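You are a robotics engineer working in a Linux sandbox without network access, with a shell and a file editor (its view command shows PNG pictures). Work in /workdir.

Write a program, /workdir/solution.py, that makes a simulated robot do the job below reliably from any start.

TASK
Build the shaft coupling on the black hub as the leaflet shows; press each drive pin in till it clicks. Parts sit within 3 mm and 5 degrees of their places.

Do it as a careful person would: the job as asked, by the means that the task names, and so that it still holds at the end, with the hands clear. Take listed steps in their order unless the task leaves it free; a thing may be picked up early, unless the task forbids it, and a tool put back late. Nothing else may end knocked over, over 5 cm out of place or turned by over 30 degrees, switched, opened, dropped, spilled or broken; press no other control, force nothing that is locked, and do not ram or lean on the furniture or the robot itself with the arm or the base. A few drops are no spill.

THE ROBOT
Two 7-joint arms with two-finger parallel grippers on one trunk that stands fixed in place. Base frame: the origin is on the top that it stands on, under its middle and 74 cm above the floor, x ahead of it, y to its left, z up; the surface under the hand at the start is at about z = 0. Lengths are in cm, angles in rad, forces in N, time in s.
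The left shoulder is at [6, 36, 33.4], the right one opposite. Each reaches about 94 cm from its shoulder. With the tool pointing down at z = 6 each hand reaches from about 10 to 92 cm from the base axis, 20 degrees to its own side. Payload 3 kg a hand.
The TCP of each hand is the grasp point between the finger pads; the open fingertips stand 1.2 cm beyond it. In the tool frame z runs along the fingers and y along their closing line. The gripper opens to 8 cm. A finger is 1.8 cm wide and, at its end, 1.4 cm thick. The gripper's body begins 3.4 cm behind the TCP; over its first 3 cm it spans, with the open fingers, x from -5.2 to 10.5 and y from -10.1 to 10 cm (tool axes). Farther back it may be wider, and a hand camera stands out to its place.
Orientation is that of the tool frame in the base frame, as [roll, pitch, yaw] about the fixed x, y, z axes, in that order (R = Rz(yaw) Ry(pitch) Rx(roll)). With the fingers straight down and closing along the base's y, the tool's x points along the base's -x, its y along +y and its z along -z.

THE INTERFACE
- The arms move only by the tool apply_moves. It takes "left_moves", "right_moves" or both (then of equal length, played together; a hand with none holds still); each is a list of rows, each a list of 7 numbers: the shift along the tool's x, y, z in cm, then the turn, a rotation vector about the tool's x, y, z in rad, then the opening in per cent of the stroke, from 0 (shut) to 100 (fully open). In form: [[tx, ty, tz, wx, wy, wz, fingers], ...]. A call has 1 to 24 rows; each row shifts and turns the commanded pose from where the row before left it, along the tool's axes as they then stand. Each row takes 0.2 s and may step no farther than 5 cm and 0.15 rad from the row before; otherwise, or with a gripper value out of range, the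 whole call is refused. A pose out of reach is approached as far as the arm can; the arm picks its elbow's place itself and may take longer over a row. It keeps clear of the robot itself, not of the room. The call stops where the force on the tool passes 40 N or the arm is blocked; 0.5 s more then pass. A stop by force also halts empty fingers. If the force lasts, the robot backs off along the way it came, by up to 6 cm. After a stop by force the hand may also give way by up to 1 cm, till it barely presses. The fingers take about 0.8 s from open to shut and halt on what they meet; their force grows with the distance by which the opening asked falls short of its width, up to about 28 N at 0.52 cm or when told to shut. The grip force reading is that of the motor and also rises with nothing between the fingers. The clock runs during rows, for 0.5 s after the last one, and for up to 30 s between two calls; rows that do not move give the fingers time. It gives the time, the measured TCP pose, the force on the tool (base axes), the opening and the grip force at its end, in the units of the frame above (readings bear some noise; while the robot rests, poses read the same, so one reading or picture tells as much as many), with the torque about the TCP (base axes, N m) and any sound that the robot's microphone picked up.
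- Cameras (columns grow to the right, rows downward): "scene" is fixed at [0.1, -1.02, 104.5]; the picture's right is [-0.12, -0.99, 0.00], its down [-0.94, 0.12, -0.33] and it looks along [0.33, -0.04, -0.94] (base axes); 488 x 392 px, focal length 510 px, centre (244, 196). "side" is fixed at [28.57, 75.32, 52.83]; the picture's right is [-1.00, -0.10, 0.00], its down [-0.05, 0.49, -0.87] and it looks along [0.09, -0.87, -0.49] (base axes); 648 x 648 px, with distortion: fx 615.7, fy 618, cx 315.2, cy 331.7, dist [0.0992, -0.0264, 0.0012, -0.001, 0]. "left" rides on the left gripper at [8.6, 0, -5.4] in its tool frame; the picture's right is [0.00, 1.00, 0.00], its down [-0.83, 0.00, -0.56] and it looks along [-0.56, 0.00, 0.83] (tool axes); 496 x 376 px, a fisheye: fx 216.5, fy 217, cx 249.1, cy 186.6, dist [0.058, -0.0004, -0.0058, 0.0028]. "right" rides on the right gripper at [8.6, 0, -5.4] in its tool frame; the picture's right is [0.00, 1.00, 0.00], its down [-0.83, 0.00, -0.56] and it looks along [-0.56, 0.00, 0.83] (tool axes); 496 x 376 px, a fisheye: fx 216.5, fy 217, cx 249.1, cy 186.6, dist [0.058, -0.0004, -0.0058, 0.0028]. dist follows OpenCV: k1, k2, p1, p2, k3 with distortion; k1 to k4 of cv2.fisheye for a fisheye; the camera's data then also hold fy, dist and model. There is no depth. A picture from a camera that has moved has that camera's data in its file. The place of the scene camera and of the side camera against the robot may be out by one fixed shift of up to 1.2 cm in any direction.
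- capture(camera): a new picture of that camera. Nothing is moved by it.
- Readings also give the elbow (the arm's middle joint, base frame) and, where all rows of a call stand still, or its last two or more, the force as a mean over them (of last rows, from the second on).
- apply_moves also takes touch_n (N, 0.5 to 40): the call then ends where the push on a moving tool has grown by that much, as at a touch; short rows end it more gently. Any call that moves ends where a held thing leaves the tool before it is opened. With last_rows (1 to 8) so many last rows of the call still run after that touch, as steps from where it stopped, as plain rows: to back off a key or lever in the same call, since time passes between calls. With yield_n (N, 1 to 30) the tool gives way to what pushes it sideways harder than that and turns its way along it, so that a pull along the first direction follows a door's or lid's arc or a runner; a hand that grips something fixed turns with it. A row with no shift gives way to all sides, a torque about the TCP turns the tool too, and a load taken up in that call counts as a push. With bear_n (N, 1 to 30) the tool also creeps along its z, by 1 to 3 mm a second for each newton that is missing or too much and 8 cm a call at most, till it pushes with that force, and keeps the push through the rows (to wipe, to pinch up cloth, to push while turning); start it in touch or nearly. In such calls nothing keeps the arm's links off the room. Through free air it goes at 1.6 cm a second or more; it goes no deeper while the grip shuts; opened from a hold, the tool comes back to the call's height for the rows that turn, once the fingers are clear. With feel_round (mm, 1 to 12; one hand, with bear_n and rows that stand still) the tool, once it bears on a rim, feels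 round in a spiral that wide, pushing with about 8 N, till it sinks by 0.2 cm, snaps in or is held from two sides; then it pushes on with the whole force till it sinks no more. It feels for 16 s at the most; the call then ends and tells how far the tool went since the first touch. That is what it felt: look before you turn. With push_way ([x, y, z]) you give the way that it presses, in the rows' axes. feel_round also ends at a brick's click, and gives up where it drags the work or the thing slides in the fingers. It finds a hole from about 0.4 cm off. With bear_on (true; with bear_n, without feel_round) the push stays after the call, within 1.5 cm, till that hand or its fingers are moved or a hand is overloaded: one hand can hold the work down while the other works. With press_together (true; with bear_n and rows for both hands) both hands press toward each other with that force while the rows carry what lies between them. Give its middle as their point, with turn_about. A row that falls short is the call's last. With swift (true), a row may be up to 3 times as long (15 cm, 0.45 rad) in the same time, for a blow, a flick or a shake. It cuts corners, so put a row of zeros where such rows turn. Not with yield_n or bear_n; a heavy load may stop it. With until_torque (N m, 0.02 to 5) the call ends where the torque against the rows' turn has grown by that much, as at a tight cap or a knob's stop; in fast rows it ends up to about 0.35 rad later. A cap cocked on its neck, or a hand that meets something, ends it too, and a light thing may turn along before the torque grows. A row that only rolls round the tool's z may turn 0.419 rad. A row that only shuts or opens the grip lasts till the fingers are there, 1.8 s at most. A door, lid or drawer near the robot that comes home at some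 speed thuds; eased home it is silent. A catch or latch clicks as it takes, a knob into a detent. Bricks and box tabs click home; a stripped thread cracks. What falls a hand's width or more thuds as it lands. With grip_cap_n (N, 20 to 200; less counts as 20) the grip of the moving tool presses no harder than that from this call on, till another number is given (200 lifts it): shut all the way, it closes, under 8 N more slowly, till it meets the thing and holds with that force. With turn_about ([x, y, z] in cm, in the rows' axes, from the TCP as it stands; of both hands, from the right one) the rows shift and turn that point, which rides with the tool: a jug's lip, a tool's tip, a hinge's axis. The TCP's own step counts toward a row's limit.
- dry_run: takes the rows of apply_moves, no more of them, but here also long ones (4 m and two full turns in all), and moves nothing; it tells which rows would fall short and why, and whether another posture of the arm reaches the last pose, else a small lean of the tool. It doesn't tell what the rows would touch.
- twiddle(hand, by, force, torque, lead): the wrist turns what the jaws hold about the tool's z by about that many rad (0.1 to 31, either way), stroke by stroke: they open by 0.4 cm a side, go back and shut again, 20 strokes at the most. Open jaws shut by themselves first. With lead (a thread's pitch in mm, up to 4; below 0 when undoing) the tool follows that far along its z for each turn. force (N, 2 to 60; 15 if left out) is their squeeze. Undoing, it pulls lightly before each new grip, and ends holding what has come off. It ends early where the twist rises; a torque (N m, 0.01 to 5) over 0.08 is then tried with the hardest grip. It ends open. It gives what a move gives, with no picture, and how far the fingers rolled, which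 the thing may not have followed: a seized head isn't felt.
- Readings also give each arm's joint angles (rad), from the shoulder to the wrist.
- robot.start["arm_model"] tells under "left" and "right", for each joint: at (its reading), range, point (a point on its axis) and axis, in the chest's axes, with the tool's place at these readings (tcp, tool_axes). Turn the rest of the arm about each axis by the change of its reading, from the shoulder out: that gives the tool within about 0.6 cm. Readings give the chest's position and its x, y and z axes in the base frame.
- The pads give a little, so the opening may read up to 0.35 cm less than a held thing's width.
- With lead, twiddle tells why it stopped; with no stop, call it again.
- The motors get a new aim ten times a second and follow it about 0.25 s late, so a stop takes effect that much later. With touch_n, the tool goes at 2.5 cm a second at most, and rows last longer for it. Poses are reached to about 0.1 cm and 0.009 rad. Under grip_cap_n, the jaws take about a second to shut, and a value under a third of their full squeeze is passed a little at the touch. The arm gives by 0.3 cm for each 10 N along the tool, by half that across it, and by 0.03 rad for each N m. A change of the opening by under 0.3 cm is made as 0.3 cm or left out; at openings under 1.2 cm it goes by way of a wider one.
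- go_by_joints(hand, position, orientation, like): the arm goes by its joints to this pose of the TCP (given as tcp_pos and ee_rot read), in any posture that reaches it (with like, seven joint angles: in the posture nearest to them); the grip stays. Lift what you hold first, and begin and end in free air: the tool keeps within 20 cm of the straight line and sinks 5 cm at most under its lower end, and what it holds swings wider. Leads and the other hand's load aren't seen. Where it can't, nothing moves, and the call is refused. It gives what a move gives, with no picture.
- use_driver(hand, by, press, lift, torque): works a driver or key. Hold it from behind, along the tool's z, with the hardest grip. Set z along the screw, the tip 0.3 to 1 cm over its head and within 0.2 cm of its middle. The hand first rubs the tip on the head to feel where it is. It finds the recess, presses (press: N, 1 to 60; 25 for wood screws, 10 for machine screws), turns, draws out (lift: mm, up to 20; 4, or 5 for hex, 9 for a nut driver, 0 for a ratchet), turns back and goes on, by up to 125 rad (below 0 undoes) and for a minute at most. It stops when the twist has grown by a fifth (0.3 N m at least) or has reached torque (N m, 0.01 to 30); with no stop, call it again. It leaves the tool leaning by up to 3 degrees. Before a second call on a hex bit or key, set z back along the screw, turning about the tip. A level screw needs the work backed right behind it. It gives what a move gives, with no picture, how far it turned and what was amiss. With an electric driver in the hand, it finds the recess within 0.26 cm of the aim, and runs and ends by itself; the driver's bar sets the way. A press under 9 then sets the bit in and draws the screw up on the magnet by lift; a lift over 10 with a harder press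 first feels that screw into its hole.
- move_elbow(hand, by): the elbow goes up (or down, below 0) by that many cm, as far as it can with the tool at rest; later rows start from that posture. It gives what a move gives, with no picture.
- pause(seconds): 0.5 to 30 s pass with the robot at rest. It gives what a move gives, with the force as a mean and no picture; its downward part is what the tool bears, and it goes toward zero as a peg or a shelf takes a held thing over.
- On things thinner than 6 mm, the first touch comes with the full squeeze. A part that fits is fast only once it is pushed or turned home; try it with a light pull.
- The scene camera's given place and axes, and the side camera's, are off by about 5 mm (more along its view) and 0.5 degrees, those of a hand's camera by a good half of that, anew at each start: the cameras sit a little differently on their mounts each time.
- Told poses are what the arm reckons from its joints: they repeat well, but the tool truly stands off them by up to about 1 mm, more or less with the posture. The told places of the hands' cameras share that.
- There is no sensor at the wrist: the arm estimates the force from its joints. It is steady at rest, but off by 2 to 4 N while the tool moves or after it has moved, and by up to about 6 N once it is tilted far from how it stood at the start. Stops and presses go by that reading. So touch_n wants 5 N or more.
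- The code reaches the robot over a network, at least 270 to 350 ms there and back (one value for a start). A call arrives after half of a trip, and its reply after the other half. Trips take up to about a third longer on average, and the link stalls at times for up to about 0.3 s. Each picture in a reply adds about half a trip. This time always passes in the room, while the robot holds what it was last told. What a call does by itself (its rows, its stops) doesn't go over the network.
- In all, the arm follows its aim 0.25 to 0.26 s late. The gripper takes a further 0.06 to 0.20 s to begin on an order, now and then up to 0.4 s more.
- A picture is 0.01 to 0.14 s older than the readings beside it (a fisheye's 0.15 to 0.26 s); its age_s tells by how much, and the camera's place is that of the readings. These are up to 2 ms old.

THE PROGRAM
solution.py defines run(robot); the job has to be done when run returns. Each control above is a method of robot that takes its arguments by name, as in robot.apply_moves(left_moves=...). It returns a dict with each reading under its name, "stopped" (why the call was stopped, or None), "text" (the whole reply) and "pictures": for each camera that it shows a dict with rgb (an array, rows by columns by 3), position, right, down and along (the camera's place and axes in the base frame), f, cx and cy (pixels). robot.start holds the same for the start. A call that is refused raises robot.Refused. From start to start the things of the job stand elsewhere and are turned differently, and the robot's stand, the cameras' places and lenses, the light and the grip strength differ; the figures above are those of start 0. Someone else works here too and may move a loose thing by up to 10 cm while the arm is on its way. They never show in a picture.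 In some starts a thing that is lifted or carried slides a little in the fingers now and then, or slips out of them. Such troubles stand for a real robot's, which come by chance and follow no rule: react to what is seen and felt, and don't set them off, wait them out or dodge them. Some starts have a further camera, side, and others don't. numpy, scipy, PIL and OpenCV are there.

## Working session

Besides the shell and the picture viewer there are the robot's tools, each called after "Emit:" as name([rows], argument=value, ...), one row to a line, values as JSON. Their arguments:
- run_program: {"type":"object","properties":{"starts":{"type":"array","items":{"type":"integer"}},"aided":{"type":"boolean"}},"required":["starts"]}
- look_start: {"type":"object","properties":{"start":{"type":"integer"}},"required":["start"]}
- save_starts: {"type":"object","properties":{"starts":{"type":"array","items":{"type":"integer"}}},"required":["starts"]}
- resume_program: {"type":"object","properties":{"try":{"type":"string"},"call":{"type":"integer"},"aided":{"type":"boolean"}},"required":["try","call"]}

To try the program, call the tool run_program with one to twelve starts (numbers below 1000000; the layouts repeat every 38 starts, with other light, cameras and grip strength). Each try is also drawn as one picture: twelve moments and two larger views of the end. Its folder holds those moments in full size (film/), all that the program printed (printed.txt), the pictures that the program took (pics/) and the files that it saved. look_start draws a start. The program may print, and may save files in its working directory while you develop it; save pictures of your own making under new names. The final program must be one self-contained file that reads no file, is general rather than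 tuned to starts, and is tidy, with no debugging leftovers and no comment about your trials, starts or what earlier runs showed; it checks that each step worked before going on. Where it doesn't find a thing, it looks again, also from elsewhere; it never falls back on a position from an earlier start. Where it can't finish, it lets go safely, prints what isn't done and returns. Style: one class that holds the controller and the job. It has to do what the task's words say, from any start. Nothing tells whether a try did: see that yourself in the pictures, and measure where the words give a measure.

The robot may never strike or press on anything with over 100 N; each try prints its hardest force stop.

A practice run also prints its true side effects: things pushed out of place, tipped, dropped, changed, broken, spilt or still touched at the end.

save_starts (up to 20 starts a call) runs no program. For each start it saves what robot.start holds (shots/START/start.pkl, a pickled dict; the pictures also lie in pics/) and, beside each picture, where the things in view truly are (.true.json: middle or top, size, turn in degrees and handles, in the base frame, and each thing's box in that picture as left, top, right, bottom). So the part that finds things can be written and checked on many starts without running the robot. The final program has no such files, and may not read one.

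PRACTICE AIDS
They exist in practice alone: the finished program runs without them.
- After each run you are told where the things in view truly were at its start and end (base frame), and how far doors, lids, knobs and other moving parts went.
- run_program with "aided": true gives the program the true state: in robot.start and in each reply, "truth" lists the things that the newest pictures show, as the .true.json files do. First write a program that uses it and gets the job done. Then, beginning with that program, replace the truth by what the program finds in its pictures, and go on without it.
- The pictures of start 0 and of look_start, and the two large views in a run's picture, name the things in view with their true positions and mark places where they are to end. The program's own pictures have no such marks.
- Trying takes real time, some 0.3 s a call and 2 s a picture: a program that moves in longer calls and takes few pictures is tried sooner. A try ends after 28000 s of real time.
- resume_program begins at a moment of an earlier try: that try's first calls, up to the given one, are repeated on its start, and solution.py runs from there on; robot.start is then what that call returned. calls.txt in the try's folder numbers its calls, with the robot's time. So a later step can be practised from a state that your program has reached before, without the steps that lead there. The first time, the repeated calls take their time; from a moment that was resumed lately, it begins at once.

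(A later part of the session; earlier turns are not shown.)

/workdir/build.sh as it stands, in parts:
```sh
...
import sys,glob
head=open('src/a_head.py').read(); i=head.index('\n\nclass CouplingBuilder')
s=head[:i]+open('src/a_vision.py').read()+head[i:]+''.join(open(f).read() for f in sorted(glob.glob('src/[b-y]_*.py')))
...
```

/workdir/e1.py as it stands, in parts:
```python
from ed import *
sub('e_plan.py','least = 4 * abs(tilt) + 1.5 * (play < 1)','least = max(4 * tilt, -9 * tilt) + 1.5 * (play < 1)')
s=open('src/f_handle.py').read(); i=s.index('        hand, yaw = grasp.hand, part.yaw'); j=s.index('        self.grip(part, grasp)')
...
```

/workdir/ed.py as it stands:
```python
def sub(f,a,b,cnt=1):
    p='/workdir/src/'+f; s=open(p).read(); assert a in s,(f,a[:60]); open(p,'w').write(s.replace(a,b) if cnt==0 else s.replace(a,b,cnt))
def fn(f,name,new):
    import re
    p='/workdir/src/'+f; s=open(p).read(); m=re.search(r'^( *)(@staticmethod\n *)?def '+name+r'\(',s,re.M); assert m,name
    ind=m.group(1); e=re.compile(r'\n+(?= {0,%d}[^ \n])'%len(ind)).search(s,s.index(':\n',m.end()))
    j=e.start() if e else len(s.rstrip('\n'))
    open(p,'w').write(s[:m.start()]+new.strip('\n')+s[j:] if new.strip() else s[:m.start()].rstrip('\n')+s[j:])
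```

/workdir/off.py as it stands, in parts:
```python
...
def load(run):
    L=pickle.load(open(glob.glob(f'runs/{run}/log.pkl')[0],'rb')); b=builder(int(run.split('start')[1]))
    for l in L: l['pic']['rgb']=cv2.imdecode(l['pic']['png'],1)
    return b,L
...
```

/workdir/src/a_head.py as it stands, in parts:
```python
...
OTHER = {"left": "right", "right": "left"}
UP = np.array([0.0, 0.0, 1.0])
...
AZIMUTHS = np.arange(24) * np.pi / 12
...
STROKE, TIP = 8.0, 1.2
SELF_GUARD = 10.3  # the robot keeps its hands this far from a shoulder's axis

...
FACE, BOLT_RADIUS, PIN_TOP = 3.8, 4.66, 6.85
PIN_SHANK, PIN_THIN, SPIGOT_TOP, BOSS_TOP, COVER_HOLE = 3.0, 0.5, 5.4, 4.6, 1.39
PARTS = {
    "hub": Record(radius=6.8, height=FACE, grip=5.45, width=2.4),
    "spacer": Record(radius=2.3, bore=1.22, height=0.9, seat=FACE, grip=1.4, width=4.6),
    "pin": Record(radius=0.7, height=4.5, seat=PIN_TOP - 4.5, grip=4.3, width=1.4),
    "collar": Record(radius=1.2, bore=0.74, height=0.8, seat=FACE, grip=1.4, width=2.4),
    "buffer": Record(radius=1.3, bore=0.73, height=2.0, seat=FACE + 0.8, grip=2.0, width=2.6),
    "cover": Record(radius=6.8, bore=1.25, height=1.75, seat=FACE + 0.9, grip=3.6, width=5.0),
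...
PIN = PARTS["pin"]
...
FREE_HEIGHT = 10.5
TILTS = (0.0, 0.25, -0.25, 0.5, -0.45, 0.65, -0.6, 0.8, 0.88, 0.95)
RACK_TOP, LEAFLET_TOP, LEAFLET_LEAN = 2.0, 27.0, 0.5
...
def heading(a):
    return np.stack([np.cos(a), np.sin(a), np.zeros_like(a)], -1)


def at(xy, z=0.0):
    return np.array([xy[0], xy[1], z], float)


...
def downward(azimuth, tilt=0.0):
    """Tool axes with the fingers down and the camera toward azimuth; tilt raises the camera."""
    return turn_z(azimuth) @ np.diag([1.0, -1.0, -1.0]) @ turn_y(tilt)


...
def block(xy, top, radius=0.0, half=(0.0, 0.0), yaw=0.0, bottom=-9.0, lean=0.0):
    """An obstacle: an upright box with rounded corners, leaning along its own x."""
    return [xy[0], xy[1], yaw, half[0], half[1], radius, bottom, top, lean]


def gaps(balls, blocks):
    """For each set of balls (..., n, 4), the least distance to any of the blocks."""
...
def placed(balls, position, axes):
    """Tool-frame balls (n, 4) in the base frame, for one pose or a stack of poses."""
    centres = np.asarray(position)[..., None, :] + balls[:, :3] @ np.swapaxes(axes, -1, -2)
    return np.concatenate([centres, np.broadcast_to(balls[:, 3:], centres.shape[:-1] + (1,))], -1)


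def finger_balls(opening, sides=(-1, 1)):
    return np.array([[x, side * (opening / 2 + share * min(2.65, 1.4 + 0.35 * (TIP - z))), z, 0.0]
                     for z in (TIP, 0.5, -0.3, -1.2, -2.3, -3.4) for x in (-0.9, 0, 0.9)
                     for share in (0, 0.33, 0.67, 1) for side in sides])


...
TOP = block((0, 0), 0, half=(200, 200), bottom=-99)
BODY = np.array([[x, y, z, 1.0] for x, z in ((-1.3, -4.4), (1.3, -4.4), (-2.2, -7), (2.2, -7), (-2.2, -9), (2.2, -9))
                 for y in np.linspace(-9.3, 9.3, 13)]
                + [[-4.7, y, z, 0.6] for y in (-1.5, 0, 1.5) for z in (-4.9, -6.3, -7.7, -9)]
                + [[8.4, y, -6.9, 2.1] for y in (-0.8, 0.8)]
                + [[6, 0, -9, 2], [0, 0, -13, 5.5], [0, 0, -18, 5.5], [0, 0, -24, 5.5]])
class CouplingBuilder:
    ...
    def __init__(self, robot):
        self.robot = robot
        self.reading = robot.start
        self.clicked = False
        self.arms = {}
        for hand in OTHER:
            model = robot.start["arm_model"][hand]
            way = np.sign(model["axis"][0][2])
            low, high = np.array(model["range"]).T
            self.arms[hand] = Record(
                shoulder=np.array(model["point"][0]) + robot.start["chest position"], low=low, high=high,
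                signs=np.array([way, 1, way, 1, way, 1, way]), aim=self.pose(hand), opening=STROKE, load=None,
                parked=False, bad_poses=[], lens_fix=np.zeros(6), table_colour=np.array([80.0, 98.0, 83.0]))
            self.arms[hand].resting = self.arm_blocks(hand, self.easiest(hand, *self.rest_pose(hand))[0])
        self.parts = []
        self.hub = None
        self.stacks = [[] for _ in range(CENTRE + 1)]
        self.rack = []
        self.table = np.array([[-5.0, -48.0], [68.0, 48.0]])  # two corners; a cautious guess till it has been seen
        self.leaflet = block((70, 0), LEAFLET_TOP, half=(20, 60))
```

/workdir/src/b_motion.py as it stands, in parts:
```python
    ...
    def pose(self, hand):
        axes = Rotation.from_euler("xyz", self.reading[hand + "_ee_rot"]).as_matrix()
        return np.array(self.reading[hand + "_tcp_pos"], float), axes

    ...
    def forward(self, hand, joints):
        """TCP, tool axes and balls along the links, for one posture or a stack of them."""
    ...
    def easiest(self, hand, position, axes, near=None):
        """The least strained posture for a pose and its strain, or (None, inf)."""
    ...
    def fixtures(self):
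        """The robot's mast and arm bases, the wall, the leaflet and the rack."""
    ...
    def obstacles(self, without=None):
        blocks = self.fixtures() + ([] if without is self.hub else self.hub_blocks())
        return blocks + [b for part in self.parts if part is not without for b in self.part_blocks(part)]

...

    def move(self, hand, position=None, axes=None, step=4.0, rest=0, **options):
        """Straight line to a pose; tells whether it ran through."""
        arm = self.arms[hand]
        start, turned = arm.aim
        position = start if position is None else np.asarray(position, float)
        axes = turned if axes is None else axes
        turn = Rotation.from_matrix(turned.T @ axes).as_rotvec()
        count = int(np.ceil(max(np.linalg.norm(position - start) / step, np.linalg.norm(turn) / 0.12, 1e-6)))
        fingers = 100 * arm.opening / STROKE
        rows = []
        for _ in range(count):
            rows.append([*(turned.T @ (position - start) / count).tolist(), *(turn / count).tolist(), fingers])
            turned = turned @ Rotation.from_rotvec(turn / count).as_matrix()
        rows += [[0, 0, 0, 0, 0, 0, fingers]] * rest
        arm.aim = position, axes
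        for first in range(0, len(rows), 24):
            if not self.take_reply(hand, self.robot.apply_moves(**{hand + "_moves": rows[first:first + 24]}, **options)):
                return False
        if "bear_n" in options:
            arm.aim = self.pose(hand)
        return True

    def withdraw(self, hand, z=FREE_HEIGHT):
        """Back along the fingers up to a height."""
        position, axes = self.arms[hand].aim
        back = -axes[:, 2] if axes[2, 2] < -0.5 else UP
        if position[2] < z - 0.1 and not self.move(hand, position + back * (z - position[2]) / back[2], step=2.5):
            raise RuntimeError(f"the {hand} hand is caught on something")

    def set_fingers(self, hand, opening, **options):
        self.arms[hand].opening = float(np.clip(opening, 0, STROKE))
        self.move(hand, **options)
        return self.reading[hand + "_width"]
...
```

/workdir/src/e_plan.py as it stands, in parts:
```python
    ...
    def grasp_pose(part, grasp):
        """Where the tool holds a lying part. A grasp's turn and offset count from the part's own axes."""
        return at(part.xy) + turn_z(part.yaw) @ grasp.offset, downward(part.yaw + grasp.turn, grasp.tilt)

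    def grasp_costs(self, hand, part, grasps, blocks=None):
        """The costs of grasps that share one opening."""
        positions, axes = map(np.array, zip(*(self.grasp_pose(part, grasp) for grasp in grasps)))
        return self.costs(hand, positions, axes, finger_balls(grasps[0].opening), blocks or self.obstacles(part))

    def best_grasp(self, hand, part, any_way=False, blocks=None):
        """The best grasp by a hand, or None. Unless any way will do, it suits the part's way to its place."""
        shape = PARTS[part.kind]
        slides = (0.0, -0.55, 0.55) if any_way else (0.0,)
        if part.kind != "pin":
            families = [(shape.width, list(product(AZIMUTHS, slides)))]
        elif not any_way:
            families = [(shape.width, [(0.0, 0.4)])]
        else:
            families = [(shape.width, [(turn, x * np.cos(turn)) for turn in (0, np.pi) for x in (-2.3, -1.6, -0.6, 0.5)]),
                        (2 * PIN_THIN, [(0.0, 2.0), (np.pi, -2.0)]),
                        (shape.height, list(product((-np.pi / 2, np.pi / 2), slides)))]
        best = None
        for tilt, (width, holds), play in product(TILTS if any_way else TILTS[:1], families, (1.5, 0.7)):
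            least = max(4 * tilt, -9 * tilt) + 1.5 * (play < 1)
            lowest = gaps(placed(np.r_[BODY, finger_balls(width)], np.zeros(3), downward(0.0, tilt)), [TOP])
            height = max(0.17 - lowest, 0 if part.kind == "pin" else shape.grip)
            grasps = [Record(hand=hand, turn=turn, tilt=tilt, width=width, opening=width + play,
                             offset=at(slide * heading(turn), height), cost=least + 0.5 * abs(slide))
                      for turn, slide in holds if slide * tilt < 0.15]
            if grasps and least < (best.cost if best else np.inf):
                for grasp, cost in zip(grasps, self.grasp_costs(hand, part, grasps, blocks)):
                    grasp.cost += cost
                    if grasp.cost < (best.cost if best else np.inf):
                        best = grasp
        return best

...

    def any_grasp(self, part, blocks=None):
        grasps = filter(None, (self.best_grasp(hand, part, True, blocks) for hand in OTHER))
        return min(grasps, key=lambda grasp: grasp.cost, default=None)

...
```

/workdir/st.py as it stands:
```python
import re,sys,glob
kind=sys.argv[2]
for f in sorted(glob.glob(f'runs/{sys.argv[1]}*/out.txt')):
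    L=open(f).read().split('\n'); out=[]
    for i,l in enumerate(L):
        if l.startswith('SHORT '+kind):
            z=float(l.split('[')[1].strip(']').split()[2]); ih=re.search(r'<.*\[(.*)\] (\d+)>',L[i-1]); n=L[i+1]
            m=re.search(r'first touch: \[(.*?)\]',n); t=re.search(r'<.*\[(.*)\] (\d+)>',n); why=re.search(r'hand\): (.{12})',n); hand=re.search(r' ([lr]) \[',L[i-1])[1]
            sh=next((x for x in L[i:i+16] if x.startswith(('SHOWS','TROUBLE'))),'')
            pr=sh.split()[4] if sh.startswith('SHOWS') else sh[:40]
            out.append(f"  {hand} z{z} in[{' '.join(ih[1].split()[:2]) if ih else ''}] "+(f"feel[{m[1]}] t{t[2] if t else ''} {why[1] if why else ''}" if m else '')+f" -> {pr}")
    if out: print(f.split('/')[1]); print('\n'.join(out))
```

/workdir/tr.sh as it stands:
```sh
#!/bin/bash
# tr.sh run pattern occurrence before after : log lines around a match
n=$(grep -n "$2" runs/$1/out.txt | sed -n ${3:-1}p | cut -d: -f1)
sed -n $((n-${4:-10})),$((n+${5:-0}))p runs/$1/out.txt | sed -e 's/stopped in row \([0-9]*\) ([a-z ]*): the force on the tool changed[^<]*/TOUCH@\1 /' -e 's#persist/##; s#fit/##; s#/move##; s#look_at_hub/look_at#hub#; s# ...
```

```bash
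cd /workdir; cut -c1-330 runs/019_start28/out.txt
```

```text
left -0.15 0.95 body r at tcp r 12: 10.65 left hand would fall short: row 16, 17, 18, 19, 20, 21, 22, 23, 24 (row 16: the arm would meet the robot's body; short by 0.4 cm and 0.0 rad; no clear posture reaches the last pose from here; it does with the tool turned by [0.07, 0.524, 0.0] rad about the base axes)
left -0.15 0.8 body r at tcp r 12: 9.03 left hand would fall short: row 13, 14, 15, 16, 17, 18, 19, 20, 21, 22, 23, 24 (row 13: the arm would meet the robot's body; short by 0.4 cm and 0.0 rad; no clear posture reaches the last pose from here)
left -0.15 0.5 body r at tcp r 12: 5.88 left hand would fall short: row 6, 7, 8, 9, 10, 11, 12, 13, 14, 15, 16, 17, 18, 19, 20, 21, 22, 23, 24 (row 6: the arm would meet the robot's body; short by 0.3 cm and 0.0 rad; no clear posture reaches the last pose from here)
left -0.15 0.0 the left arm finds no way to [31. 32. 14.]
left -0.15 -0.3 body r at tcp r 12: 8.36 left hand would fall short: row 1, 2, 3, 4, 5, 6, 7, 8, 9, 10, 11, 12, 13, 14, 15, 16, 17, 18, 19, 20, 21, 22, 23, 24 (row 1: joint 4, 7 at its end (1 is at the shoulder); short by 5.7 cm and 0.0 rad; no clear posture reaches the last pose from here)
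left -0.15 -0.6 body r at tcp r 12: 10.29 left hand would fall short: row 14, 15, 16, 17, 18, 19, 20, 21, 22, 23, 24 (row 14: joint 4, 7 at its end (1 is at the shoulder); short by 0.4 cm and 0.0 rad; no clear posture reaches the last pose from here)
left -0.9 0.95 body r at tcp r 12: 10.65 left hand would fall short: row 16, 17, 18, 19, 20, 21, 22, 23, 24 (row 16: the arm would meet the robot's body; short by 0.6 cm and 0.0 rad; no clear posture reaches the last pose from here; it does with the tool turned by [0.419, 0.332, 0.0] rad about the base axes)
left -0.9 0.8 body r at tcp r 12: 9.03 left hand would fall short: row 13, 14, 15, 16, 17, 18, 19, 20, 21, 22, 23, 24 (row 13: the arm would meet the robot's body; short by 0.6 cm and 0.0 rad; no clear posture reaches the last pose from here)
left -0.9 0.5 body r at tcp r 12: 5.88 left hand would fall short: row 6, 7, 8, 9, 10, 11, 12, 13, 14, 15, 16, 17, 18, 19, 20, 21, 22, 23, 24 (row 6: the arm would meet the robot's body; short by 0.4 cm and 0.0 rad; no clear posture reaches the last pose from here)
left -0.9 0.0 the left arm finds no way to [22. 16. 14.]
left -0.9 -0.3 body r at tcp r 12: 8.36 left hand would fall short: row 1, 2, 3, 4, 5, 6, 7, 8, 9, 10, 11, 12, 13, 14, 15, 16, 17, 18, 19, 20, 21, 22, 23, 24 (row 1: joint 4, 7 at its end (1 is at the shoulder); short by 5.7 cm and 0.0 rad; no clear posture reaches the last pose from here)
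left -0.9 -0.6 body r at tcp r 12: 10.29 left hand would fall short: row 14, 15, 16, 17, 18, 19, 20, 21, 22, 23, 24 (row 14: joint 4, 7 at its end (1 is at the shoulder); short by 0.4 cm and 0.0 rad; no clear posture reaches the last pose from here)
right -0.15 0.95 body r at tcp r 12: 10.65 right hand would fall short: row 16, 17, 18, 19, 20, 21, 22, 23, 24 (row 16: the arm would meet the robot's body; short by 0.4 cm and 0.0 rad; no clear posture reaches the last pose from here)
right -0.15 0.8 body r at tcp r 12: 9.03 right hand would fall short: row 13, 14, 15, 16, 17, 18, 19, 20, 21, 22, 23, 24 (row 13: the arm would meet the robot's body; short by 0.4 cm and 0.0 rad; no clear posture reaches the last pose from here)
right -0.15 0.5 body r at tcp r 12: 5.88 right hand would fall short: row 7, 8, 9, 10, 11, 12, 13, 14, 15, 16, 17, 18, 19, 20, 21, 22, 23, 24 (row 7: the arm would meet the robot's body; short by 0.6 cm and 0.0 rad; no clear posture reaches the last pose from here)
right -0.15 0.0 body r at tcp r 12: 6.5 right hand would fall short: row 9, 10, 11, 12, 13, 14, 15, 16, 17, 18, 19, 20, 21, 22, 23, 24 (row 9: the arm would meet the robot's body; short by 0.5 cm and 0.0 rad; no clear posture reaches the last pose from here)
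right -0.15 -0.3 body r at tcp r 12: 8.36 right hand would fall short: row 12, 13, 14, 15, 16, 17, 18, 19, 20, 21, 22, 23, 24 (row 12: the arm would meet the robot's body; short by 0.4 cm and 0.0 rad; no clear posture reaches the last pose from here)
right -0.15 -0.6 body r at tcp r 12: 10.29 right hand would fall short: row 16, 17, 18, 19, 20, 21, 22, 23, 24 (row 16: the arm would meet the robot's body; short by 0.5 cm and 0.0 rad; no clear posture reaches the last pose from here)
right -0.9 0.95 body r at tcp r 12: 10.65 right hand would fall short: row 16, 17, 18, 19, 20, 21, 22, 23, 24 (row 16: the arm would meet the robot's body; short by 0.6 cm and 0.0 rad; no clear posture reaches the last pose from here; it does with the tool turned by [0.419, 0.332, 0.0] rad about the base axes)
right -0.9 0.8 body r at tcp r 12: 9.03 right hand would fall short: row 13, 14, 15, 16, 17, 18, 19, 20, 21, 22, 23, 24 (row 13: the arm would meet the robot's body; short by 0.7 cm and 0.0 rad; no clear posture reaches the last pose from here)
right -0.9 0.5 body r at tcp r 12: 5.88 right hand would fall short: row 7, 8, 9, 10, 11, 12, 13, 14, 15, 16, 17, 18, 19, 20, 21, 22, 23, 24 (row 7: the arm would meet the robot's body; short by 0.8 cm and 0.0 rad; no clear posture reaches the last pose from here)
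right -0.9 0.0 body r at tcp r 12: 6.5 right hand would fall short: row 9, 10, 11, 12, 13, 14, 15, 16, 17, 18, 19, 20, 21, 22, 23, 24 (row 9: the arm would meet the other arm; short by 0.7 cm and 0.0 rad; no clear posture reaches the last pose from here)
right -0.9 -0.3 body r at tcp r 12: 8.36 right hand would fall short: row 12, 13, 14, 15, 16, 17, 18, 19, 20, 21, 22, 23, 24 (row 12: the arm would meet the robot's body; short by 0.7 cm and 0.0 rad; no clear posture reaches the last pose from here)
right -0.9 -0.6 body r at tcp r 12: 10.29 right hand would fall short: row 15, 16, 17, 18, 19, 20, 21, 22, 23, 24 (row 15: the arm would meet the other arm; short by 0.5 cm and 0.0 rad; no clear posture reaches the last pose from here)
```

```bash
cd /workdir; python3 st.py 018 buffer | cut -c1-170 | head -50; grep -h TROUBLE runs/018*/out.txt | sed 's/\[.*//' | sort | uniq -c | sort -rn
```

```text
018_start1
  r z2.17 in[0.17 0.] feel[-0.32, -0.09, -0.64] t27 it sank and  -> 1.72
  r z2.19 in[-0.07 0.01] feel[0.1, -0.14, -1.53] t7 it sank and  -> 0.06
  r z2.07 in[0.28 0.03] feel[-0.05, 0.03, -2.03] t0 it sank and  -> 0.06
  r z1.98 in[0.16 0.08] feel[-0.08, 0.0, -2.0] t0 it sank and  -> 0.06
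  r z2.04 in[0.25 0.06] feel[0.04, -0.11, -0.74] t11 it sank and  -> 1.38
  r z2.07 in[0.2 0.01] feel[-0.06, 0.07, -0.19] t0  -> TROUBLE the buffer does not find its way
  r z2.11 in[0.28 0.03] feel[-0.12, -0.2, -0.6] t1  -> 2.03
  r z2.09 in[0.23 0.] feel[-0.17, -0.07, -0.33] t1  -> 1.96
  r z2.01 in[0.27 0.05] feel[0.15, -0.45, -0.28] t0  -> 2.0
018_start11
  l z1.98 in[-0.05 -0.02] feel[0.02, 0.05, -2.13] t0 it sank and  -> 0.02
  l z1.98 in[0.03 0.06] feel[-0.08, 0.19, -2.14] t0 it sank and  -> 0.01
  l z2.12 in[0.03 0.05] feel[0.0, 0.02, -2.08] t0 it sank and  -> 0.01
  l z2.15 in[0.04 0.03] feel[-0.13, 0.26, -2.72] t0 it sank and  -> 0.03
  l z1.9 in[0.1 -0.01] feel[-0.07, 0.13, -1.07] t7 it sank and  -> 0.02
  l z2.0 in[-0.02 0.] feel[-0.1, 0.05, -2.2] t0 it sank and  -> 0.02
018_start18
  l z1.97 in[0.05 0.02] feel[0.01, 0.05, -0.98] t11 it sank and  -> 0.03
  l z2.07 in[0.13 0.02] feel[0.03, 0.04, -2.29] t0 it sank and  -> 0.03
  r z1.92 in[0.03 0.07] feel[0.1, -0.02, -2.64] t1 it sank and  -> 0.04
  l z0.01 in[0.03 -0.01]  -> 0.01
  l z1.95 in[-0.05 -0.] feel[-0.04, -0.02, -2.61] t0 it sank and  -> 0.02
  l z1.98 in[-0. 0.04] feel[-0.1, 0.04, -2.05] t0 it sank and  -> 0.02
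018_start19
  l z1.96 in[0.05 0.06] feel[-0.05, -0.04, -2.43] t0 it sank and  -> 0.06
  l z2.0 in[-0.05 0.] feel[0.03, -0.03, -1.73] t3 it sank and  -> 0.04
  l z2.05 in[-0.02 -0.05] feel[-0.17, 0.14, -2.57] t0 it sank and  -> 0.07
  l z1.91 in[0.02 0.01] feel[-0.13, 0.03, -2.09] t0 it sank and  -> 0.05
     24 TROUBLE no hand can get at the pin
     14 TROUBLE the left arm falls short of its goal
     12 TROUBLE no hand can get at the spacer
     12 TROUBLE no hand can get at the collar
      4 TROUBLE the buffer does not go home
      2 TROUBLE the right hand has not got hold of the buffer
      1 TROUBLE the right arm finds no way to 
      1 TROUBLE the fingers met something beside the spacer
      1 TROUBLE the collar slipped out of the left hand
      1 TROUBLE the collar does not go home
      1 TROUBLE the buffer does not find its way in
```

```bash
cd /workdir; grep -h "m buffer 2\|m collar 2\|m pin 2" runs/018_start1/out.txt | cut -c1-120; echo; grep -h "m buffer 2" runs/018_start1[189]/out.txt | cut -c1-120; cat st.py; ./tr.sh 018_start1 "SHORT buffer" 1 28 6
```

```text
     m pin 2 [31.25 18.55] 3.764 rise 0.23 fit 0.72 
     m pin 2 [33.4   2.03] 3.904 rise 0.0 fit 0.79 
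     m pin 2 [38.3  15.86] 4.217 rise 0.16 fit 0.56 
     m pin 2 [ 3.44 17.74] 1.789 rise 0.03 fit 0.57 
     m pin 2 [38.01 16.33] 2.638 rise 0.2 fit 0.68 
     m pin 2 [44.35 27.34] 4.023 rise -0.03 fit 0.86 
     m pin 2 [38.03 16.33] 2.663 rise 0.12 fit 0.54 
     m pin 2 [43.48 36.12] 4.088 rise 0.05 fit 0.78 ('err', [-0.12, 0.22])
     m pin 2 [37.8  15.97] 2.616 rise 0.09 fit 0.52 ('err', [-0.1, 0.27])
     m pin 2 [28.45 48.1 ] 4.789 rise 0.08 fit 0.79 
     m pin 2 [37.53 16.08] 4.232 rise 0.24 fit 0.53 
     m collar 2 [38.47 24.34] 0.0 rise -0.05 fit 0.67 ('err', [-0.13, 0.04])
     m collar 2 [46.22 21.27] -0.0 rise 0.04 fit 0.71 ('err', [-0.18, 0.17])
     m collar 2 [19.57 32.84] -0.0 rise 0.0 fit 0.73 ('err', [-0.13, 0.14])
     m collar 2 [36.06  2.16] -0.0 rise -0.0 fit 0.72 ('err', [-0.14, 0.06])
     m collar 2 [22.14 45.11] -0.0 rise 0.01 fit 0.74 ('err', [-0.16, 0.11])
     m collar 2 [35.83  1.91] 0.0 rise 0.03 fit 0.76 ('err', [-0.17, 0.11])
     m collar 2 [44.42 49.05] 0.0 rise 0.03 fit 0.72 ('err', [-0.18, 0.15])
     m collar 2 [51.91 43.37] 0.0 rise -0.04 fit 0.73 ('err', [-0.19, 0.07])
     m collar 2 [35.86  2.26] -0.0 rise 0.09 fit 0.73 ('err', [-0.04, 0.26])
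     m buffer 2 [34.17  8.12] -0.0 rise -0.03 fit 0.88 ('err', [-0.23, 0.12])
     m buffer 2 [22.11 -5.84] 0.0 rise -0.05 fit 0.89 ('err', [-0.09, 0.16])
     m buffer 2 [38.1   4.45] 0.0 rise 0.03 fit 0.85 ('err', [-0.2, 0.15])
     m buffer 2 [16.58 -9.45] 0.0 rise 0.08 fit 0.65 ('err', [-0.12, 0.05])
     m buffer 2 [37.78  4.13] 0.0 rise -0.0 fit 0.85 ('err', [-0.22, 0.13])
     m buffer 2 [ 24.18 -15.65] 0.0 rise 0.1 fit 0.67 ('err', [-0.12, 0.25])
     m buffer 2 [37.88  4.08] 0.0 rise -0.04 fit 0.85 ('err', [-0.22, 0.18])
     m buffer 2 [37.82  4.02] 0.0 rise -0.07 fit 0.86 ('err', [-0.18, 0.12])
     m buffer 2 [ 19.73 -16.25] 0.0 rise 0.01 fit 0.75 ('err', [-0.07, 0.25])
     m buffer 2 [37.88  4.04] 0.0 rise -0.01 fit 0.84 ('err', [-0.22, 0.14])
     m buffer 2 [37.69  3.91] 0.0 rise -0.02 fit 0.88 ('err', [-0.21, 0.11])
     m buffer 2 [37.83  4.15] 0.0 rise -0.02 fit 0.84 ('err', [-0.17, 0.15])
     m buffer 2 [37.71  4.  ] 0.0 rise -0.02 fit 0.86 ('err', [-0.19, 0.1])

     m buffer 2 [30.97 -5.47] 0.0 rise -0.08 fit 0.86 ('err', [-0.03, -0.07])
     m buffer 2 [ 23.69 -16.8 ] -0.0 rise -0.14 fit 0.89 ('err', [-0.01, -0.0])
     m buffer 2 [35.76 -8.8 ] 0.0 rise -0.12 fit 0.85 ('err', [-0.04, -0.0])
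     m buffer 2 [ 29.83 -16.58] 0.0 rise -0.16 fit 0.89 ('err', [-0.07, 0.02])
     m buffer 2 [47.79 -9.31] 0.0 rise -0.13 fit 0.84 ('err', [-0.01, -0.01])
     m buffer 2 [  9.35 -16.93] 0.0 rise -0.06 fit 0.93 ('err', [-0.05, -0.03])
     m buffer 2 [38.02 -0.07] -0.0 rise -0.05 fit 0.83 ('err', [0.02, -0.07])
     m buffer 2 [35.75  8.9 ] 0.0 rise -0.11 fit 0.9 ('err', [-0.05, -0.0])
     m buffer 2 [33.86 -9.88] 0.0 rise -0.27 fit 0.76 ('err', [-0.14, 0.02])
     m buffer 2 [40.   -1.76] -0.0 rise -0.08 fit 0.82 ('err', [0.0, 0.04])
     m buffer 2 [ 18.25 -18.9 ] -0.0 rise -0.11 fit 0.92 ('err', [-0.05, -0.0])
     m buffer 2 [ 23.4  -20.38] 0.0 rise -0.09 fit 0.91 ('err', [-0.0, 0.02])
     m buffer 2 [ 22.82 -27.86] -0.0 rise -0.18 fit 0.95 ('err', [0.02, 0.04])
     m buffer 2 [4.194e+01 3.000e-02] -0.0 rise -0.08 fit 0.87 ('err', [-0.06, 0.03])
     m buffer 2 [25.96  2.51] 0.0 rise -0.02 fit 0.92 ('err', [0.16, 0.01])
     m buffer 2 [28.08 -6.32] 0.0 rise -0.06 fit 0.92 ('err', [-0.02, -0.02])
     m buffer 2 [ 22.76 -10.6 ] 0.0 rise -0.06 fit 0.92 ('err', [0.06, -0.0])
     m buffer 2 [ 16.55 -18.04] -0.0 rise 0.13 fit 0.87 ('err', [0.05, -0.04])
     m buffer 2 [37.95 -6.12] 0.0 rise -0.06 fit 0.91 ('err', [0.05, -0.12])
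     m buffer 2 [ 27.79 -37.29] 0.0 rise 0.08 fit 0.78 ('err', [0.09, -0.09])
import re,sys,glob
kind=sys.argv[2]
for f in sorted(glob.glob(f'runs/{sys.argv[1]}*/out.txt')):
    L=open(f).read().split('\n'); out=[]
    for i,l in enumerate(L):
        if l.startswith('SHORT '+kind):
            z=float(l.split('[')[1].strip(']').split()[2]); ih=re.search(r'<.*\[(.*)\] (\d+)>',L[i-1]); n=L[i+1]
            m=re.search(r'first touch: \[(.*?)\]',n); t=re.search(r'<.*\[(.*)\] (\d+)>',n); why=re.search(r'hand\): (.{12})',n); hand=re.search(r' ([lr]) \[',L[i-1])[1]
            sh=next((x for x in L[i:i+16] if x.startswith(('SHOWS','TROUBLE'))),'')
            pr=sh.split()[4] if sh.startswith('SHOWS') else sh[:40]
            out.append(f"  {hand} z{z} in[{' '.join(ih[1].split()[:2]) if ih else ''}] "+(f"feel[{m[1]}] t{t[2] if t else ''} {why[1] if why else ''}" if m else '')+f" -> {pr}")
    if out: print(f.split('/')[1]); print('\n'.join(out))
SHORT collar False [ 0.07 -0.07  2.98]
511 1110.4 seat/thread l [22.46,5.23,5.26] F [2.3,-1.2,0.0] w 2.27 38.8 : [-0.26,0.06,-2.98]  SANK <collar [-0.13 -0.02  1.06] 0>
512 1112.1 seat/release/f l [22.46,5.23,5.25] F [1.7,-0.6,-0.2] w 2.97 0.1  
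513 1113.5 seat/press/withdraw l [22.49,5.3,10.53] F [0.6,0.0,-1.3] w 2.97 0.0  
514 1114.8 seat/press/f l [22.48,5.28,10.51] F [0.3,0.1,-1.2] w 1.96 0.1  
515 1117.2 seat/press/lower l [22.45,5.2,6.55] F [0.7,-1.0,2.5] w 1.96 0.1  
516 1119.9 seat/press/lower l [22.43,5.19,5.87] F [0.5,0.4,1.4] w 1.98 0.2  TOUCH@9 
PRESS collar False 0.07
517 1121.2 seat/press/withdraw l [22.46,5.27,10.48] F [0.4,-1.1,-0.9] w 1.96 0.0  
SHOWS collar 5 False 0.07 [([-0.12,-0.21,4.2],0)]
518 1125.7 pick/look_at/park/go l [37.98,57.97,44.02] F [1.5,-0.9,0.3] w 1.96 0.1 [-0.6 -0.5 -0.   2.3 -0.   1.4 -0.1]  
519 1129.5 pick/look_at/go r [29.0,8.1,10.61] F [0.5,-0.8,-0.1] w 1.93 0.0 [ 1.1  0.3 -0.   2.4  0.   0.5 -2.1]  
521 1131.6 pick/go r [34.15,8.07,7.55] F [0.5,-0.8,-0.8] w 1.93 0.0 [ 1.   0.4 -0.   2.3  0.   0.4 -2.2]  
     m buffer 1 [34.2   8.13] -0.0 rise 0.0 fit 0.95 ('err',[-0.2,0.13])
     m buffer 2 [34.17  8.12] -0.0 rise -0.03 fit 0.88 ('err',[-0.23,0.12])
523 1135.2 pick/grip/lower r [34.17,8.11,2.55] F [-0.5,1.1,-0.6] w 4.12 0.1  
524 1136.5 pick/grip/lower r [34.13,8.12,2.04] F [0.0,0.3,0.6] w 4.12 0.2  
525 1137.9 pick/grip/close_on/f r [34.22,8.11,2.04] F [0.0,0.8,0.2] w 2.74 0.2  
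526 1140.0 pick/grip/close_on/f r [34.22,8.11,2.03] F [0.0,0.8,0.2] w 2.29 11.4  
527 1141.7 pick/withdraw r [34.16,8.03,10.49] F [0.2,0.0,-1.8] w 2.25 10.5  <buffer [0.14 0.03 0.99] 0>
528 1147.4 seat/hub/go r [25.93,9.03,13.02] F [0.5,0.9,-2.0] w 2.25 9.7 [ 1.2  0.2 -0.   2.4  0.   0.5  1.2]  <buffer [ 0.13 -0.04  1.02] 0>
     m hub 1 [20.52  9.45] -0.1 rise -0.07 fit 0.57 ('err',[-0.18,0.15])
530 1149.3 seat/go r [25.12,8.92,10.32] F [0.6,0.4,0.9] w 2.25 10.3 [ 1.1  0.3  0.1  2.4 -0.   0.5  1.3]  <buffer [ 0.12 -0.03  1.02] 0>
531 1150.5 seat/thread/lower r [25.14,8.98,9.39] F [-0.7,-0.3,0.0] w 2.25 10.7  <buffer [0.14 0.   0.99] 0>
532 1153.4 seat/thread/lower r [25.17,8.98,8.8] F [-0.4,-1.0,-0.2] w 2.25 9.8  TOUCH@10 <buffer [0.17 0.   1.  ] 1>
SHORT buffer False [ 0.07 -0.01  2.17]
533 1158.2 seat/thread r [24.82,8.93,8.13] F [-0.7,1.1,-1.2] w 2.5 23.4 : [-0.32,-0.09,-0.64]  SANK <buffer [ 0.12 -0.03  0.73] 27>
534 1159.8 seat/release/f r [24.84,8.92,8.13] F [-0.5,1.0,-1.4] w 3.22 0.0  
535 1160.8 seat/press/withdraw r [24.84,8.87,10.49] F [-0.5,-0.8,0.0] w 3.22 0.1  
536 1162.1 seat/press/f r [24.83,8.88,10.47] F [-0.6,-0.9,0.1] w 1.93 0.0  
537 1163.7 seat/press/lower r [25.06,8.92,9.52] F [-0.7,0.4,0.2] w 1.94 0.3  TOUCH@4 
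PRESS buffer False 1.72
```

```bash
cd /workdir; ./tr.sh 018_start19 "TROUBLE" 1 7 4 330; echo; ./tr.sh 018_start13 "TROUBLE the left" 1 7 3 330; grep -h "REFUSED" runs/018*/out.txt | cut -c1-200 | head -20
```

```text
375 847.8 pick/grip/lower l [55.88,27.77,1.97] F [-0.9,0.0,-0.9] w 3.89 0.1  
376 849.0 pick/grip/lower l [55.87,27.76,1.48] F [-0.7,-0.8,-0.3] w 3.89 0.0  
377 850.7 pick/grip/close_on/f l [55.87,27.76,1.49] F [-0.6,-0.7,0.0] w 2.3 22.1  
378 852.3 pick/withdraw l [55.81,27.81,10.59] F [-1.7,0.3,-1.5] w 0.0 17.4  stopped in row 4 (left hand): the held thing left the tool; the commanded pose is now the measured one 
379 pick/withdraw/take_reply/holds PAUSE 0.0 18.0 1.96 0.0
380 pick/withdraw/take_reply/holds PAUSE 0.0 17.6 1.96 0.0
381 pick/withdraw/take_reply/holds PAUSE 0.0 17.0 1.96 0.0
TROUBLE the collar slipped out of the left hand
382 860.7 set_aside/pick/look_at/park/go l [37.99,58.04,44.06] F [1.5,-1.3,0.1] w 0.0 17.1 [-0.6 -0.5 -0.   2.3 -0.   1.4 -0.1]  
383 865.3 set_aside/pick/look_at/go r [22.32,22.0,10.41] F [1.1,-0.1,-1.7] w 1.96 0.0 [ 1.3  0.5 -0.   2.   0.   0.6  1.5]  
385 869.1 set_aside/pick/go r [40.01,-18.04,29.96] F [-0.6,-0.8,-0.9] w 1.96 0.1 [ 0.6 -0.5 -0.1  2.6 -0.   1.   0.5]  

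237 570.7 set_aside/put_down/look_at/go l [48.98,-22.01,9.51] F [0.1,-0.2,1.0] w 1.25 36.4 [0.9 1.  0.  1.1 0.3 1.3 0.8]  
239 573.1 set_aside/put_down/go l [45.9,-21.99,6.48] F [2.8,0.7,-0.8] w 1.25 36.2 [0.8 1.2 0.1 0.9 0.4 1.5 0.7]  
240 576.0 set_aside/put_down/lower l [43.06,-21.99,2.6] F [0.6,0.1,1.0] w 1.25 36.1  
241 578.3 set_aside/put_down/lower l [42.28,-21.97,1.63] F [0.9,0.0,0.3] w 1.25 36.1  
242 580.0 set_aside/put_down/release/f l [42.29,-21.96,1.63] F [0.8,0.0,0.8] w 2.44 0.1  
243 581.8 set_aside/put_down/withdraw l [48.43,-21.92,9.71] F [-1.0,0.5,1.1] w 2.44 0.0 left hand out of reach,approached as far as the arm can: row 5 (row 5: the arm is stretched; short by 1.0 cm and 0.0 rad)  
TROUBLE the left arm falls short of its goal
244 583.0 clear_hands/withdraw l [48.53,-21.8,9.92] F [-0.6,0.4,0.5] w 2.44 0.1 left hand out of reach,approached as far as the arm can: row 1 (row 1: the arm is stretched; short by 0.8 cm and 0.0 rad)  
TROUBLE the left arm falls short of its goal
245 584.7 clear_hands/withdraw l [48.81,-21.69,10.55] F [-0.3,0.3,0.9] w 2.44 0.2  
   REFUSED persist/fit/seat/look_at_hub/look_at/travel/follow left [25.8  8.7 13. ] [ 0.9  -0.18  0.05  2.93  0.02  0.4   0.81] it found no way there; nothing moved
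   REFUSED persist/fit/set_aside/pick/travel/follow left [ 4.1 14.5  6.5] [-0.15  0.67  1.38  2.9  -0.84  0.93  0.81] it found no way there; nothing moved
   REFUSED persist/fit/set_aside/pick/travel/follow/follow left [ 4.1 14.5  6.5] [-0.15  0.67  1.38  2.9  -0.84  0.93  0.81] it found no way there; nothing moved
   REFUSED persist/fit/set_aside/pick/travel/follow/follow/follow left [ 4.1 14.5  6.5] [-0.15  0.67  1.38  2.9  -0.84  0.93  0.81] it found no way there; nothing moved
   REFUSED persist/fit/set_aside/put_down/look_at/travel/follow left [38.3 15.8 27.1] [ 0.54 -0.49  0.02  2.76  0.01  0.77  0.03] it found no way there; nothing moved
   REFUSED persist/fit/set_aside/put_down/look_at/travel/follow/follow left [22.8 15.6  9.6] [ 0.07 -0.05  0.91  2.82 -0.19  0.84  0.26] it found no way there; nothing moved
   REFUSED persist/place_hub/calibrate/look_at_hub/look_at/park/travel/follow left [38. 58. 44.] [-0.58 -0.54 -0.02  2.33 -0.01  1.36 -0.09] it found no way there; nothing moved
   REFUSED persist/fit/pick/look_at/travel/follow right [ 7.4 10.4 12.6] [ 1.62  0.14 -0.08  2.52  0.02  0.48 -2.14] it found no way there; nothing moved
   REFUSED persist/fit/pick/look_at/travel/follow/follow right [ 7.4 10.4 12.6] [ 1.62  0.14 -0.08  2.52  0.02  0.48 -2.14] it found no way there; nothing moved
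   REFUSED persist/fit/pick/look_at/travel/follow/follow/follow right [ 7.4 10.4 12.6] [ 1.62  0.14 -0.08  2.52  0.02  0.48 -2.14] it found no way there; nothing moved
   REFUSED persist/fit/pick/look_at/travel/follow/follow/follow/follow right [ 9.8  9.4 12.8] [ 1.53  0.11 -0.04  2.55  0.03  0.48 -1.7 ] it found no way there; nothing moved
   REFUSED persist/fit/pick/look_at/travel/follow/follow/follow/follow right [ 7.4 10.4 12.6] [ 1.62  0.14 -0.08  2.52  0.02  0.48 -2.14] it found no way there; nothing moved
   REFUSED persist/fit/pick/look_at/travel/follow right [ 7.7 10.9 12.6] [ 1.42  0.15  0.11  2.51 -0.04  0.49 -1.06] it found no way there; nothing moved
   REFUSED persist/fit/pick/look_at/travel/follow/follow right [ 9.6 11.8 11.5] [ 1.43  0.2   0.06  2.47 -0.02  0.47 -0.71] it found no way there; nothing moved
   REFUSED persist/fit/pick/look_at/travel/follow/follow right [ 7.7 10.9 12.6] [ 1.42  0.15  0.11  2.51 -0.04  0.49 -1.06] it found no way there; nothing moved
   REFUSED persist/fit/seat/look_at_hub/look_at/travel/follow left [24.6 -1.4 13. ] [ 0.57  0.02  0.53  2.67 -0.03  0.45  0.75] it found no way there; nothing moved
   REFUSED persist/fit/set_aside/pick/travel/follow right [22.2 27.5  6.9] [ 1.18  0.7   0.11  1.77  0.28  0.71 -1.84] it found no way there; nothing moved
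   REFUSED persist/fit/set_aside/pick/travel/follow/follow right [22.2 27.5  6.9] [ 1.18  0.7   0.11  1.77  0.28  0.71 -1.84] it found no way there; nothing moved
   REFUSED persist/fit/set_aside/pick/travel/follow/follow/follow right [22.2 27.5  6.9] [ 1.18  0.7   0.11  1.77  0.28  0.71 -1.84] it found no way there; nothing moved
   REFUSED survey/calibrate/look_at_hub/look_at/travel/follow right [19.6 12.1 18.9] [1.22 0.3  0.   2.02 0.21 1.29 0.33] it found no way there; nothing moved
```

```bash
cd /workdir; cat > moved.py <<'E'
import pickle,glob,sys,numpy as np
for f in sorted(glob.glob(f'runs/{sys.argv[1]}*/log.pkl')):
    L=pickle.load(open(f,'rb')); out=[]
    for a,b in zip(L,L[1:]):
        if not a['truth'] or not b['truth']: continue
        pass
    last={}
    for l in L:
        for t in l['truth'] or []:
            if t['name'] in('driving hub','driven hub','nylon spacer','drive pin'):
                c=np.array(t['centre']); k=t['name']
                if k in last and k!='drive pin' and np.linalg.norm(c-last[k])>.8 and abs(c[2]-last[k][2])<.3 and c[2]<3: out.append((l['n'],l['who'][:40],k,last[k][:2].tolist(),c[:2].tolist()))
                last[k]=c
    print(f.split('/')[1],len(L),out)
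E
python3 moved.py 01[478]
```

```text
014_start10 12 []
014_start17 5 []
014_start6 12 []
014_start7 13 []
017_start0 130 []
017_start3 157 [(67, 'persist/place_hub/calibrate/look_at_hub/', 'driving hub', [14.8, 1.9], [17.7, 2.1]), (115, 'persist/place_hub/calibrate/look_at_hub/', 'driving hub', [17.7, 2.1], [20.4, 2.1]), (747, 'persist/fit/pick/look_at/look', 'driven hub', [28.8, -37.2], [29.6, -37.1])]
017_start4 138 []
017_start6 145 []
017_start7 125 []
017_start9 140 [(55, 'persist/place_hub/calibrate/look_at_hub/', 'driving hub', [16.6, 19.1], [22.1, 10.2])]
018_start1 137 [(51, 'persist/place_hub/calibrate/look_at_hub/', 'driving hub', [17.7, 14.2], [20.6, 9.2])]
018_start10 24 []
018_start11 106 [(51, 'persist/place_hub/calibrate/look_at_hub/', 'driving hub', [16.9, 0.9], [19.6, 0.6]), (75, 'persist/fit/pick/look', 'nylon spacer', [11.4, 12.8], [11.8, 6.2])]
018_start13 70 []
018_start14 84 [(53, 'persist/place_hub/calibrate/look_at_hub/', 'driving hub', [15.6, -0.3], [18.0, -0.3])]
018_start18 96 [(41, 'persist/fit/pick/look', 'driven hub', [45.1, -27.9], [37.4, -26.4])]
018_start19 125 [(67, 'persist/place_hub/calibrate/look_at_hub/', 'driving hub', [13.9, 2.7], [18.0, 2.5])]
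018_start2 40 [(41, 'persist/fit/pick/look', 'nylon spacer', [45.2, -3.7], [41.5, -10.6])]
018_start26 24 []
018_start27 44 []
018_start5 14 []
018_start8 24 []
```

```bash
cd /workdir; cat > t.py <<'E'
from ed import *
sub('a_head.py','SELF_GUARD = 10.3  #','SELF_GUARD = 10.8  #')
sub('a_head.py','seat=FACE + 0.8, grip=2.0, width=2.6','seat=FACE + 0.8, grip=1.6, width=2.6')
sub('a_head.py','TILTS = (0.0, 0.25, -0.25, 0.5, -0.45, 0.65, -0.6, 0.8, 0.88, 0.95)','TILTS = (0.0, 0.25, -0.25, 0.5, 0.65, -0.37, 0.8, -0.45, 0.88, 0.95, -0.6)')
sub('a_head.py','''        self.rack = []
''','''        self.unchecked = None  # the hand and its load, from the moment that a part may have come off on the hub
        self.rack = []
''')
fn('b_motion.py','costs','''
    def costs(self, hand, positions, axes, fingers, blocks, approach=6.0, room=0.5):
        """How awkward it is to come along the fingers into each of the poses; inf where it cannot be done."""
        way = [positions - back * axes[:, :, 2] for back in np.arange(0, approach + 1, 2.0)]
        other = self.arms[OTHER[hand]].resting
        guarded = [block(arm.shoulder, 42, SELF_GUARD - room) for arm in self.arms.values()] + other
        finger_gap = np.min([gaps(placed(fingers, point, axes), blocks) for point in way[:3]], 0)
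        body_gap = np.min([gaps(placed(BODY, point, axes), blocks + guarded) for point in way[::2]], 0)
        body_gap = np.minimum(body_gap, 0.35 + gaps(placed(BODY, positions, axes), [TOP]))
        possible = (finger_gap > 0.12) & (body_gap > room)
        for position, turned in self.arms[hand].bad_poses:
            possible &= (np.linalg.norm(positions - position, axis=1) > 7) | (np.abs(axes - turned).max((1, 2)) > 0.2)
        costs = np.where(possible, 3 * np.maximum(0, 1 - finger_gap) + np.maximum(0, 2 - body_gap), np.inf)
        for points in way[::3]:
            for k in np.flatnonzero(np.isfinite(costs)):
                q, strain = self.easiest(hand, points[k], axes[k])
                natural = q is not None and q[2] ** 2 + 0.5 * q[4] ** 2 < 1.5
                clear = natural and gaps(self.forward(hand, q)[2][2:], self.fixtures() + other) > 2 * room - 0.7
                costs[k] += strain / len(way[::3]) if clear else np.inf
        return costs
''')
fn('b_motion.py','take_reply','''
    def take_reply(self, hand, reply, may_fall_short=False):
        """Keeps the readings; tells whether the hand got where it was sent."""
        arm = self.arms[hand]
        self.reading = reply
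        self.clicked |= any(sound in reply["text"] for sound in ("snap", "click"))
        arm.parked = False
        goal, short = arm.aim, "out of reach" in reply["text"]
        if short or reply["stopped"]:
            arm.aim = self.pose(hand)
        if arm.load and not self.holds(hand, arm.load.grasp.width):
            kind, arm.load = arm.load.kind, None
            raise RuntimeError(f"the {kind} slipped out of the {hand} hand")
        if short and not may_fall_short:
            arm.bad_poses.append(goal)
            raise RuntimeError(f"the {hand} arm falls short of its goal")
        return not (short or reply["stopped"])
''')
sub('b_motion.py','step=4.0, rest=0, **options):','step=4.0, rest=0, may_fall_short=False, **options):')
sub('b_motion.py','''            if not self.take_reply(hand, self.robot.apply_moves(**{hand + "_moves": rows[first:first + 24]}, **options)):
''','''            reply = self.robot.apply_moves(**{hand + "_moves": rows[first:first + 24]}, **options)
            if not self.take_reply(hand, reply, may_fall_short):
''')
fn('b_motion.py','withdraw','''
    def withdraw(self, hand, z=FREE_HEIGHT):
        """Back along the fingers up to a height, and straight up from where the arm can go no farther that way."""
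        for back in (-self.arms[hand].aim[1][:, 2], UP):
            position = self.arms[hand].aim[0]
            if position[2] < z - 0.1 and back[2] > 0.5:
                self.move(hand, position + back * (z - position[2]) / back[2], step=2.5, may_fall_short=True)
                if self.reading["stopped"]:
                    raise RuntimeError(f"the {hand} hand is caught on something")
''')
fn('e_plan.py','grasp_costs','''
    def grasp_costs(self, hand, part, grasps, blocks=None):
        """The costs of grasps that share one opening and one need for room."""
        positions, axes = map(np.array, zip(*(self.grasp_pose(part, grasp) for grasp in grasps)))
        return self.costs(hand, positions, axes, finger_balls(grasps[0].opening), blocks or self.obstacles(part),
                          room=grasps[0].room)

    @staticmethod
    def holds_on(kind, effort):
        """The ways to hold a lying part, as (width, [(turn, slide along the tool's x)]).

        Those of effort 0 suit the part's way to its place; those of more effort only serve to lay it elsewhere."""
        shape = PARTS[kind]
        slides = [(0.0,), (0.0, -0.55, 0.55), (0.0, -0.55, 0.55, -0.85, 0.85, -1.15)][effort]
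        if kind != "pin":
            return [(shape.width, list(product(AZIMUTHS if effort < 2 else np.r_[AZIMUTHS, AZIMUTHS + 0.13], slides)))]
        if effort == 0:
            return [(shape.width, [(0.0, 0.4)])]
        skews = (0.0,) if effort < 2 else (0.0, -0.15, 0.15, -0.3, 0.3)
        return [(shape.width, [(turn + skew, x * np.cos(turn)) for turn in (0, np.pi) for skew in skews[:3]
                               for x in (-2.3, -1.6, -0.6, 0.5)]),
                (2 * PIN_THIN, [(0.0, 2.0), (np.pi, -2.0)]),
                (shape.height, list(product([turn + skew for turn in (-np.pi / 2, np.pi / 2) for skew in skews], slides[:5])))]
''')
fn('e_plan.py','best_grasp','''
    def best_grasp(self, hand, part, effort=0, blocks=None):
        """The best grasp by a hand, or None."""
        best = None
        for tilt, (width, holds), play in product(TILTS if effort else TILTS[:1], self.holds_on(part.kind, effort), (1.5, 0.7)):
            least = max(4 * tilt, -9 * tilt) + 1.5 * (play < 1)
            lowest = gaps(placed(np.r_[BODY, finger_balls(width)], np.zeros(3), downward(0.0, tilt)), [TOP])
            height = max(0.17 - lowest, 0 if part.kind == "pin" else PARTS[part.kind].grip)
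            crosswise = part.kind == "pin" and width < PIN.height
            grasps = [Record(hand=hand, turn=turn, tilt=tilt, width=width, opening=width + play, room=0.5 if effort < 2 else 0.15,
                             offset=at(slide * heading(turn), height), cost=least + (0.5 if crosswise else 3) * slide ** 2)
                      for turn, slide in holds if crosswise or (slide * tilt < 0.15 and abs(slide) < 0.86 + 0.33 * tilt)]
            if grasps and least < (best.cost if best else np.inf):
                for grasp, cost in zip(grasps, self.grasp_costs(hand, part, grasps, blocks)):
                    grasp.cost += cost
                    if grasp.cost < (best.cost if best else np.inf):
                        best = grasp
        return best
''')
fn('e_plan.py','any_grasp','''
    def any_grasp(self, part, blocks=None, efforts=(1, 2)):
        for effort in efforts:
            grasps = [grasp for grasp in (self.best_grasp(hand, part, effort, blocks) for hand in OTHER) if grasp]
            if grasps:
                return min(grasps, key=lambda grasp: grasp.cost)
        return None
''')
E
python3 t.py; git diff 2>/dev/null | head -0; grep -n "slide \* tilt" src_v2/e_plan.py
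```

```text
33:                      for turn, slide in holds if slide * tilt < 0.15]
```

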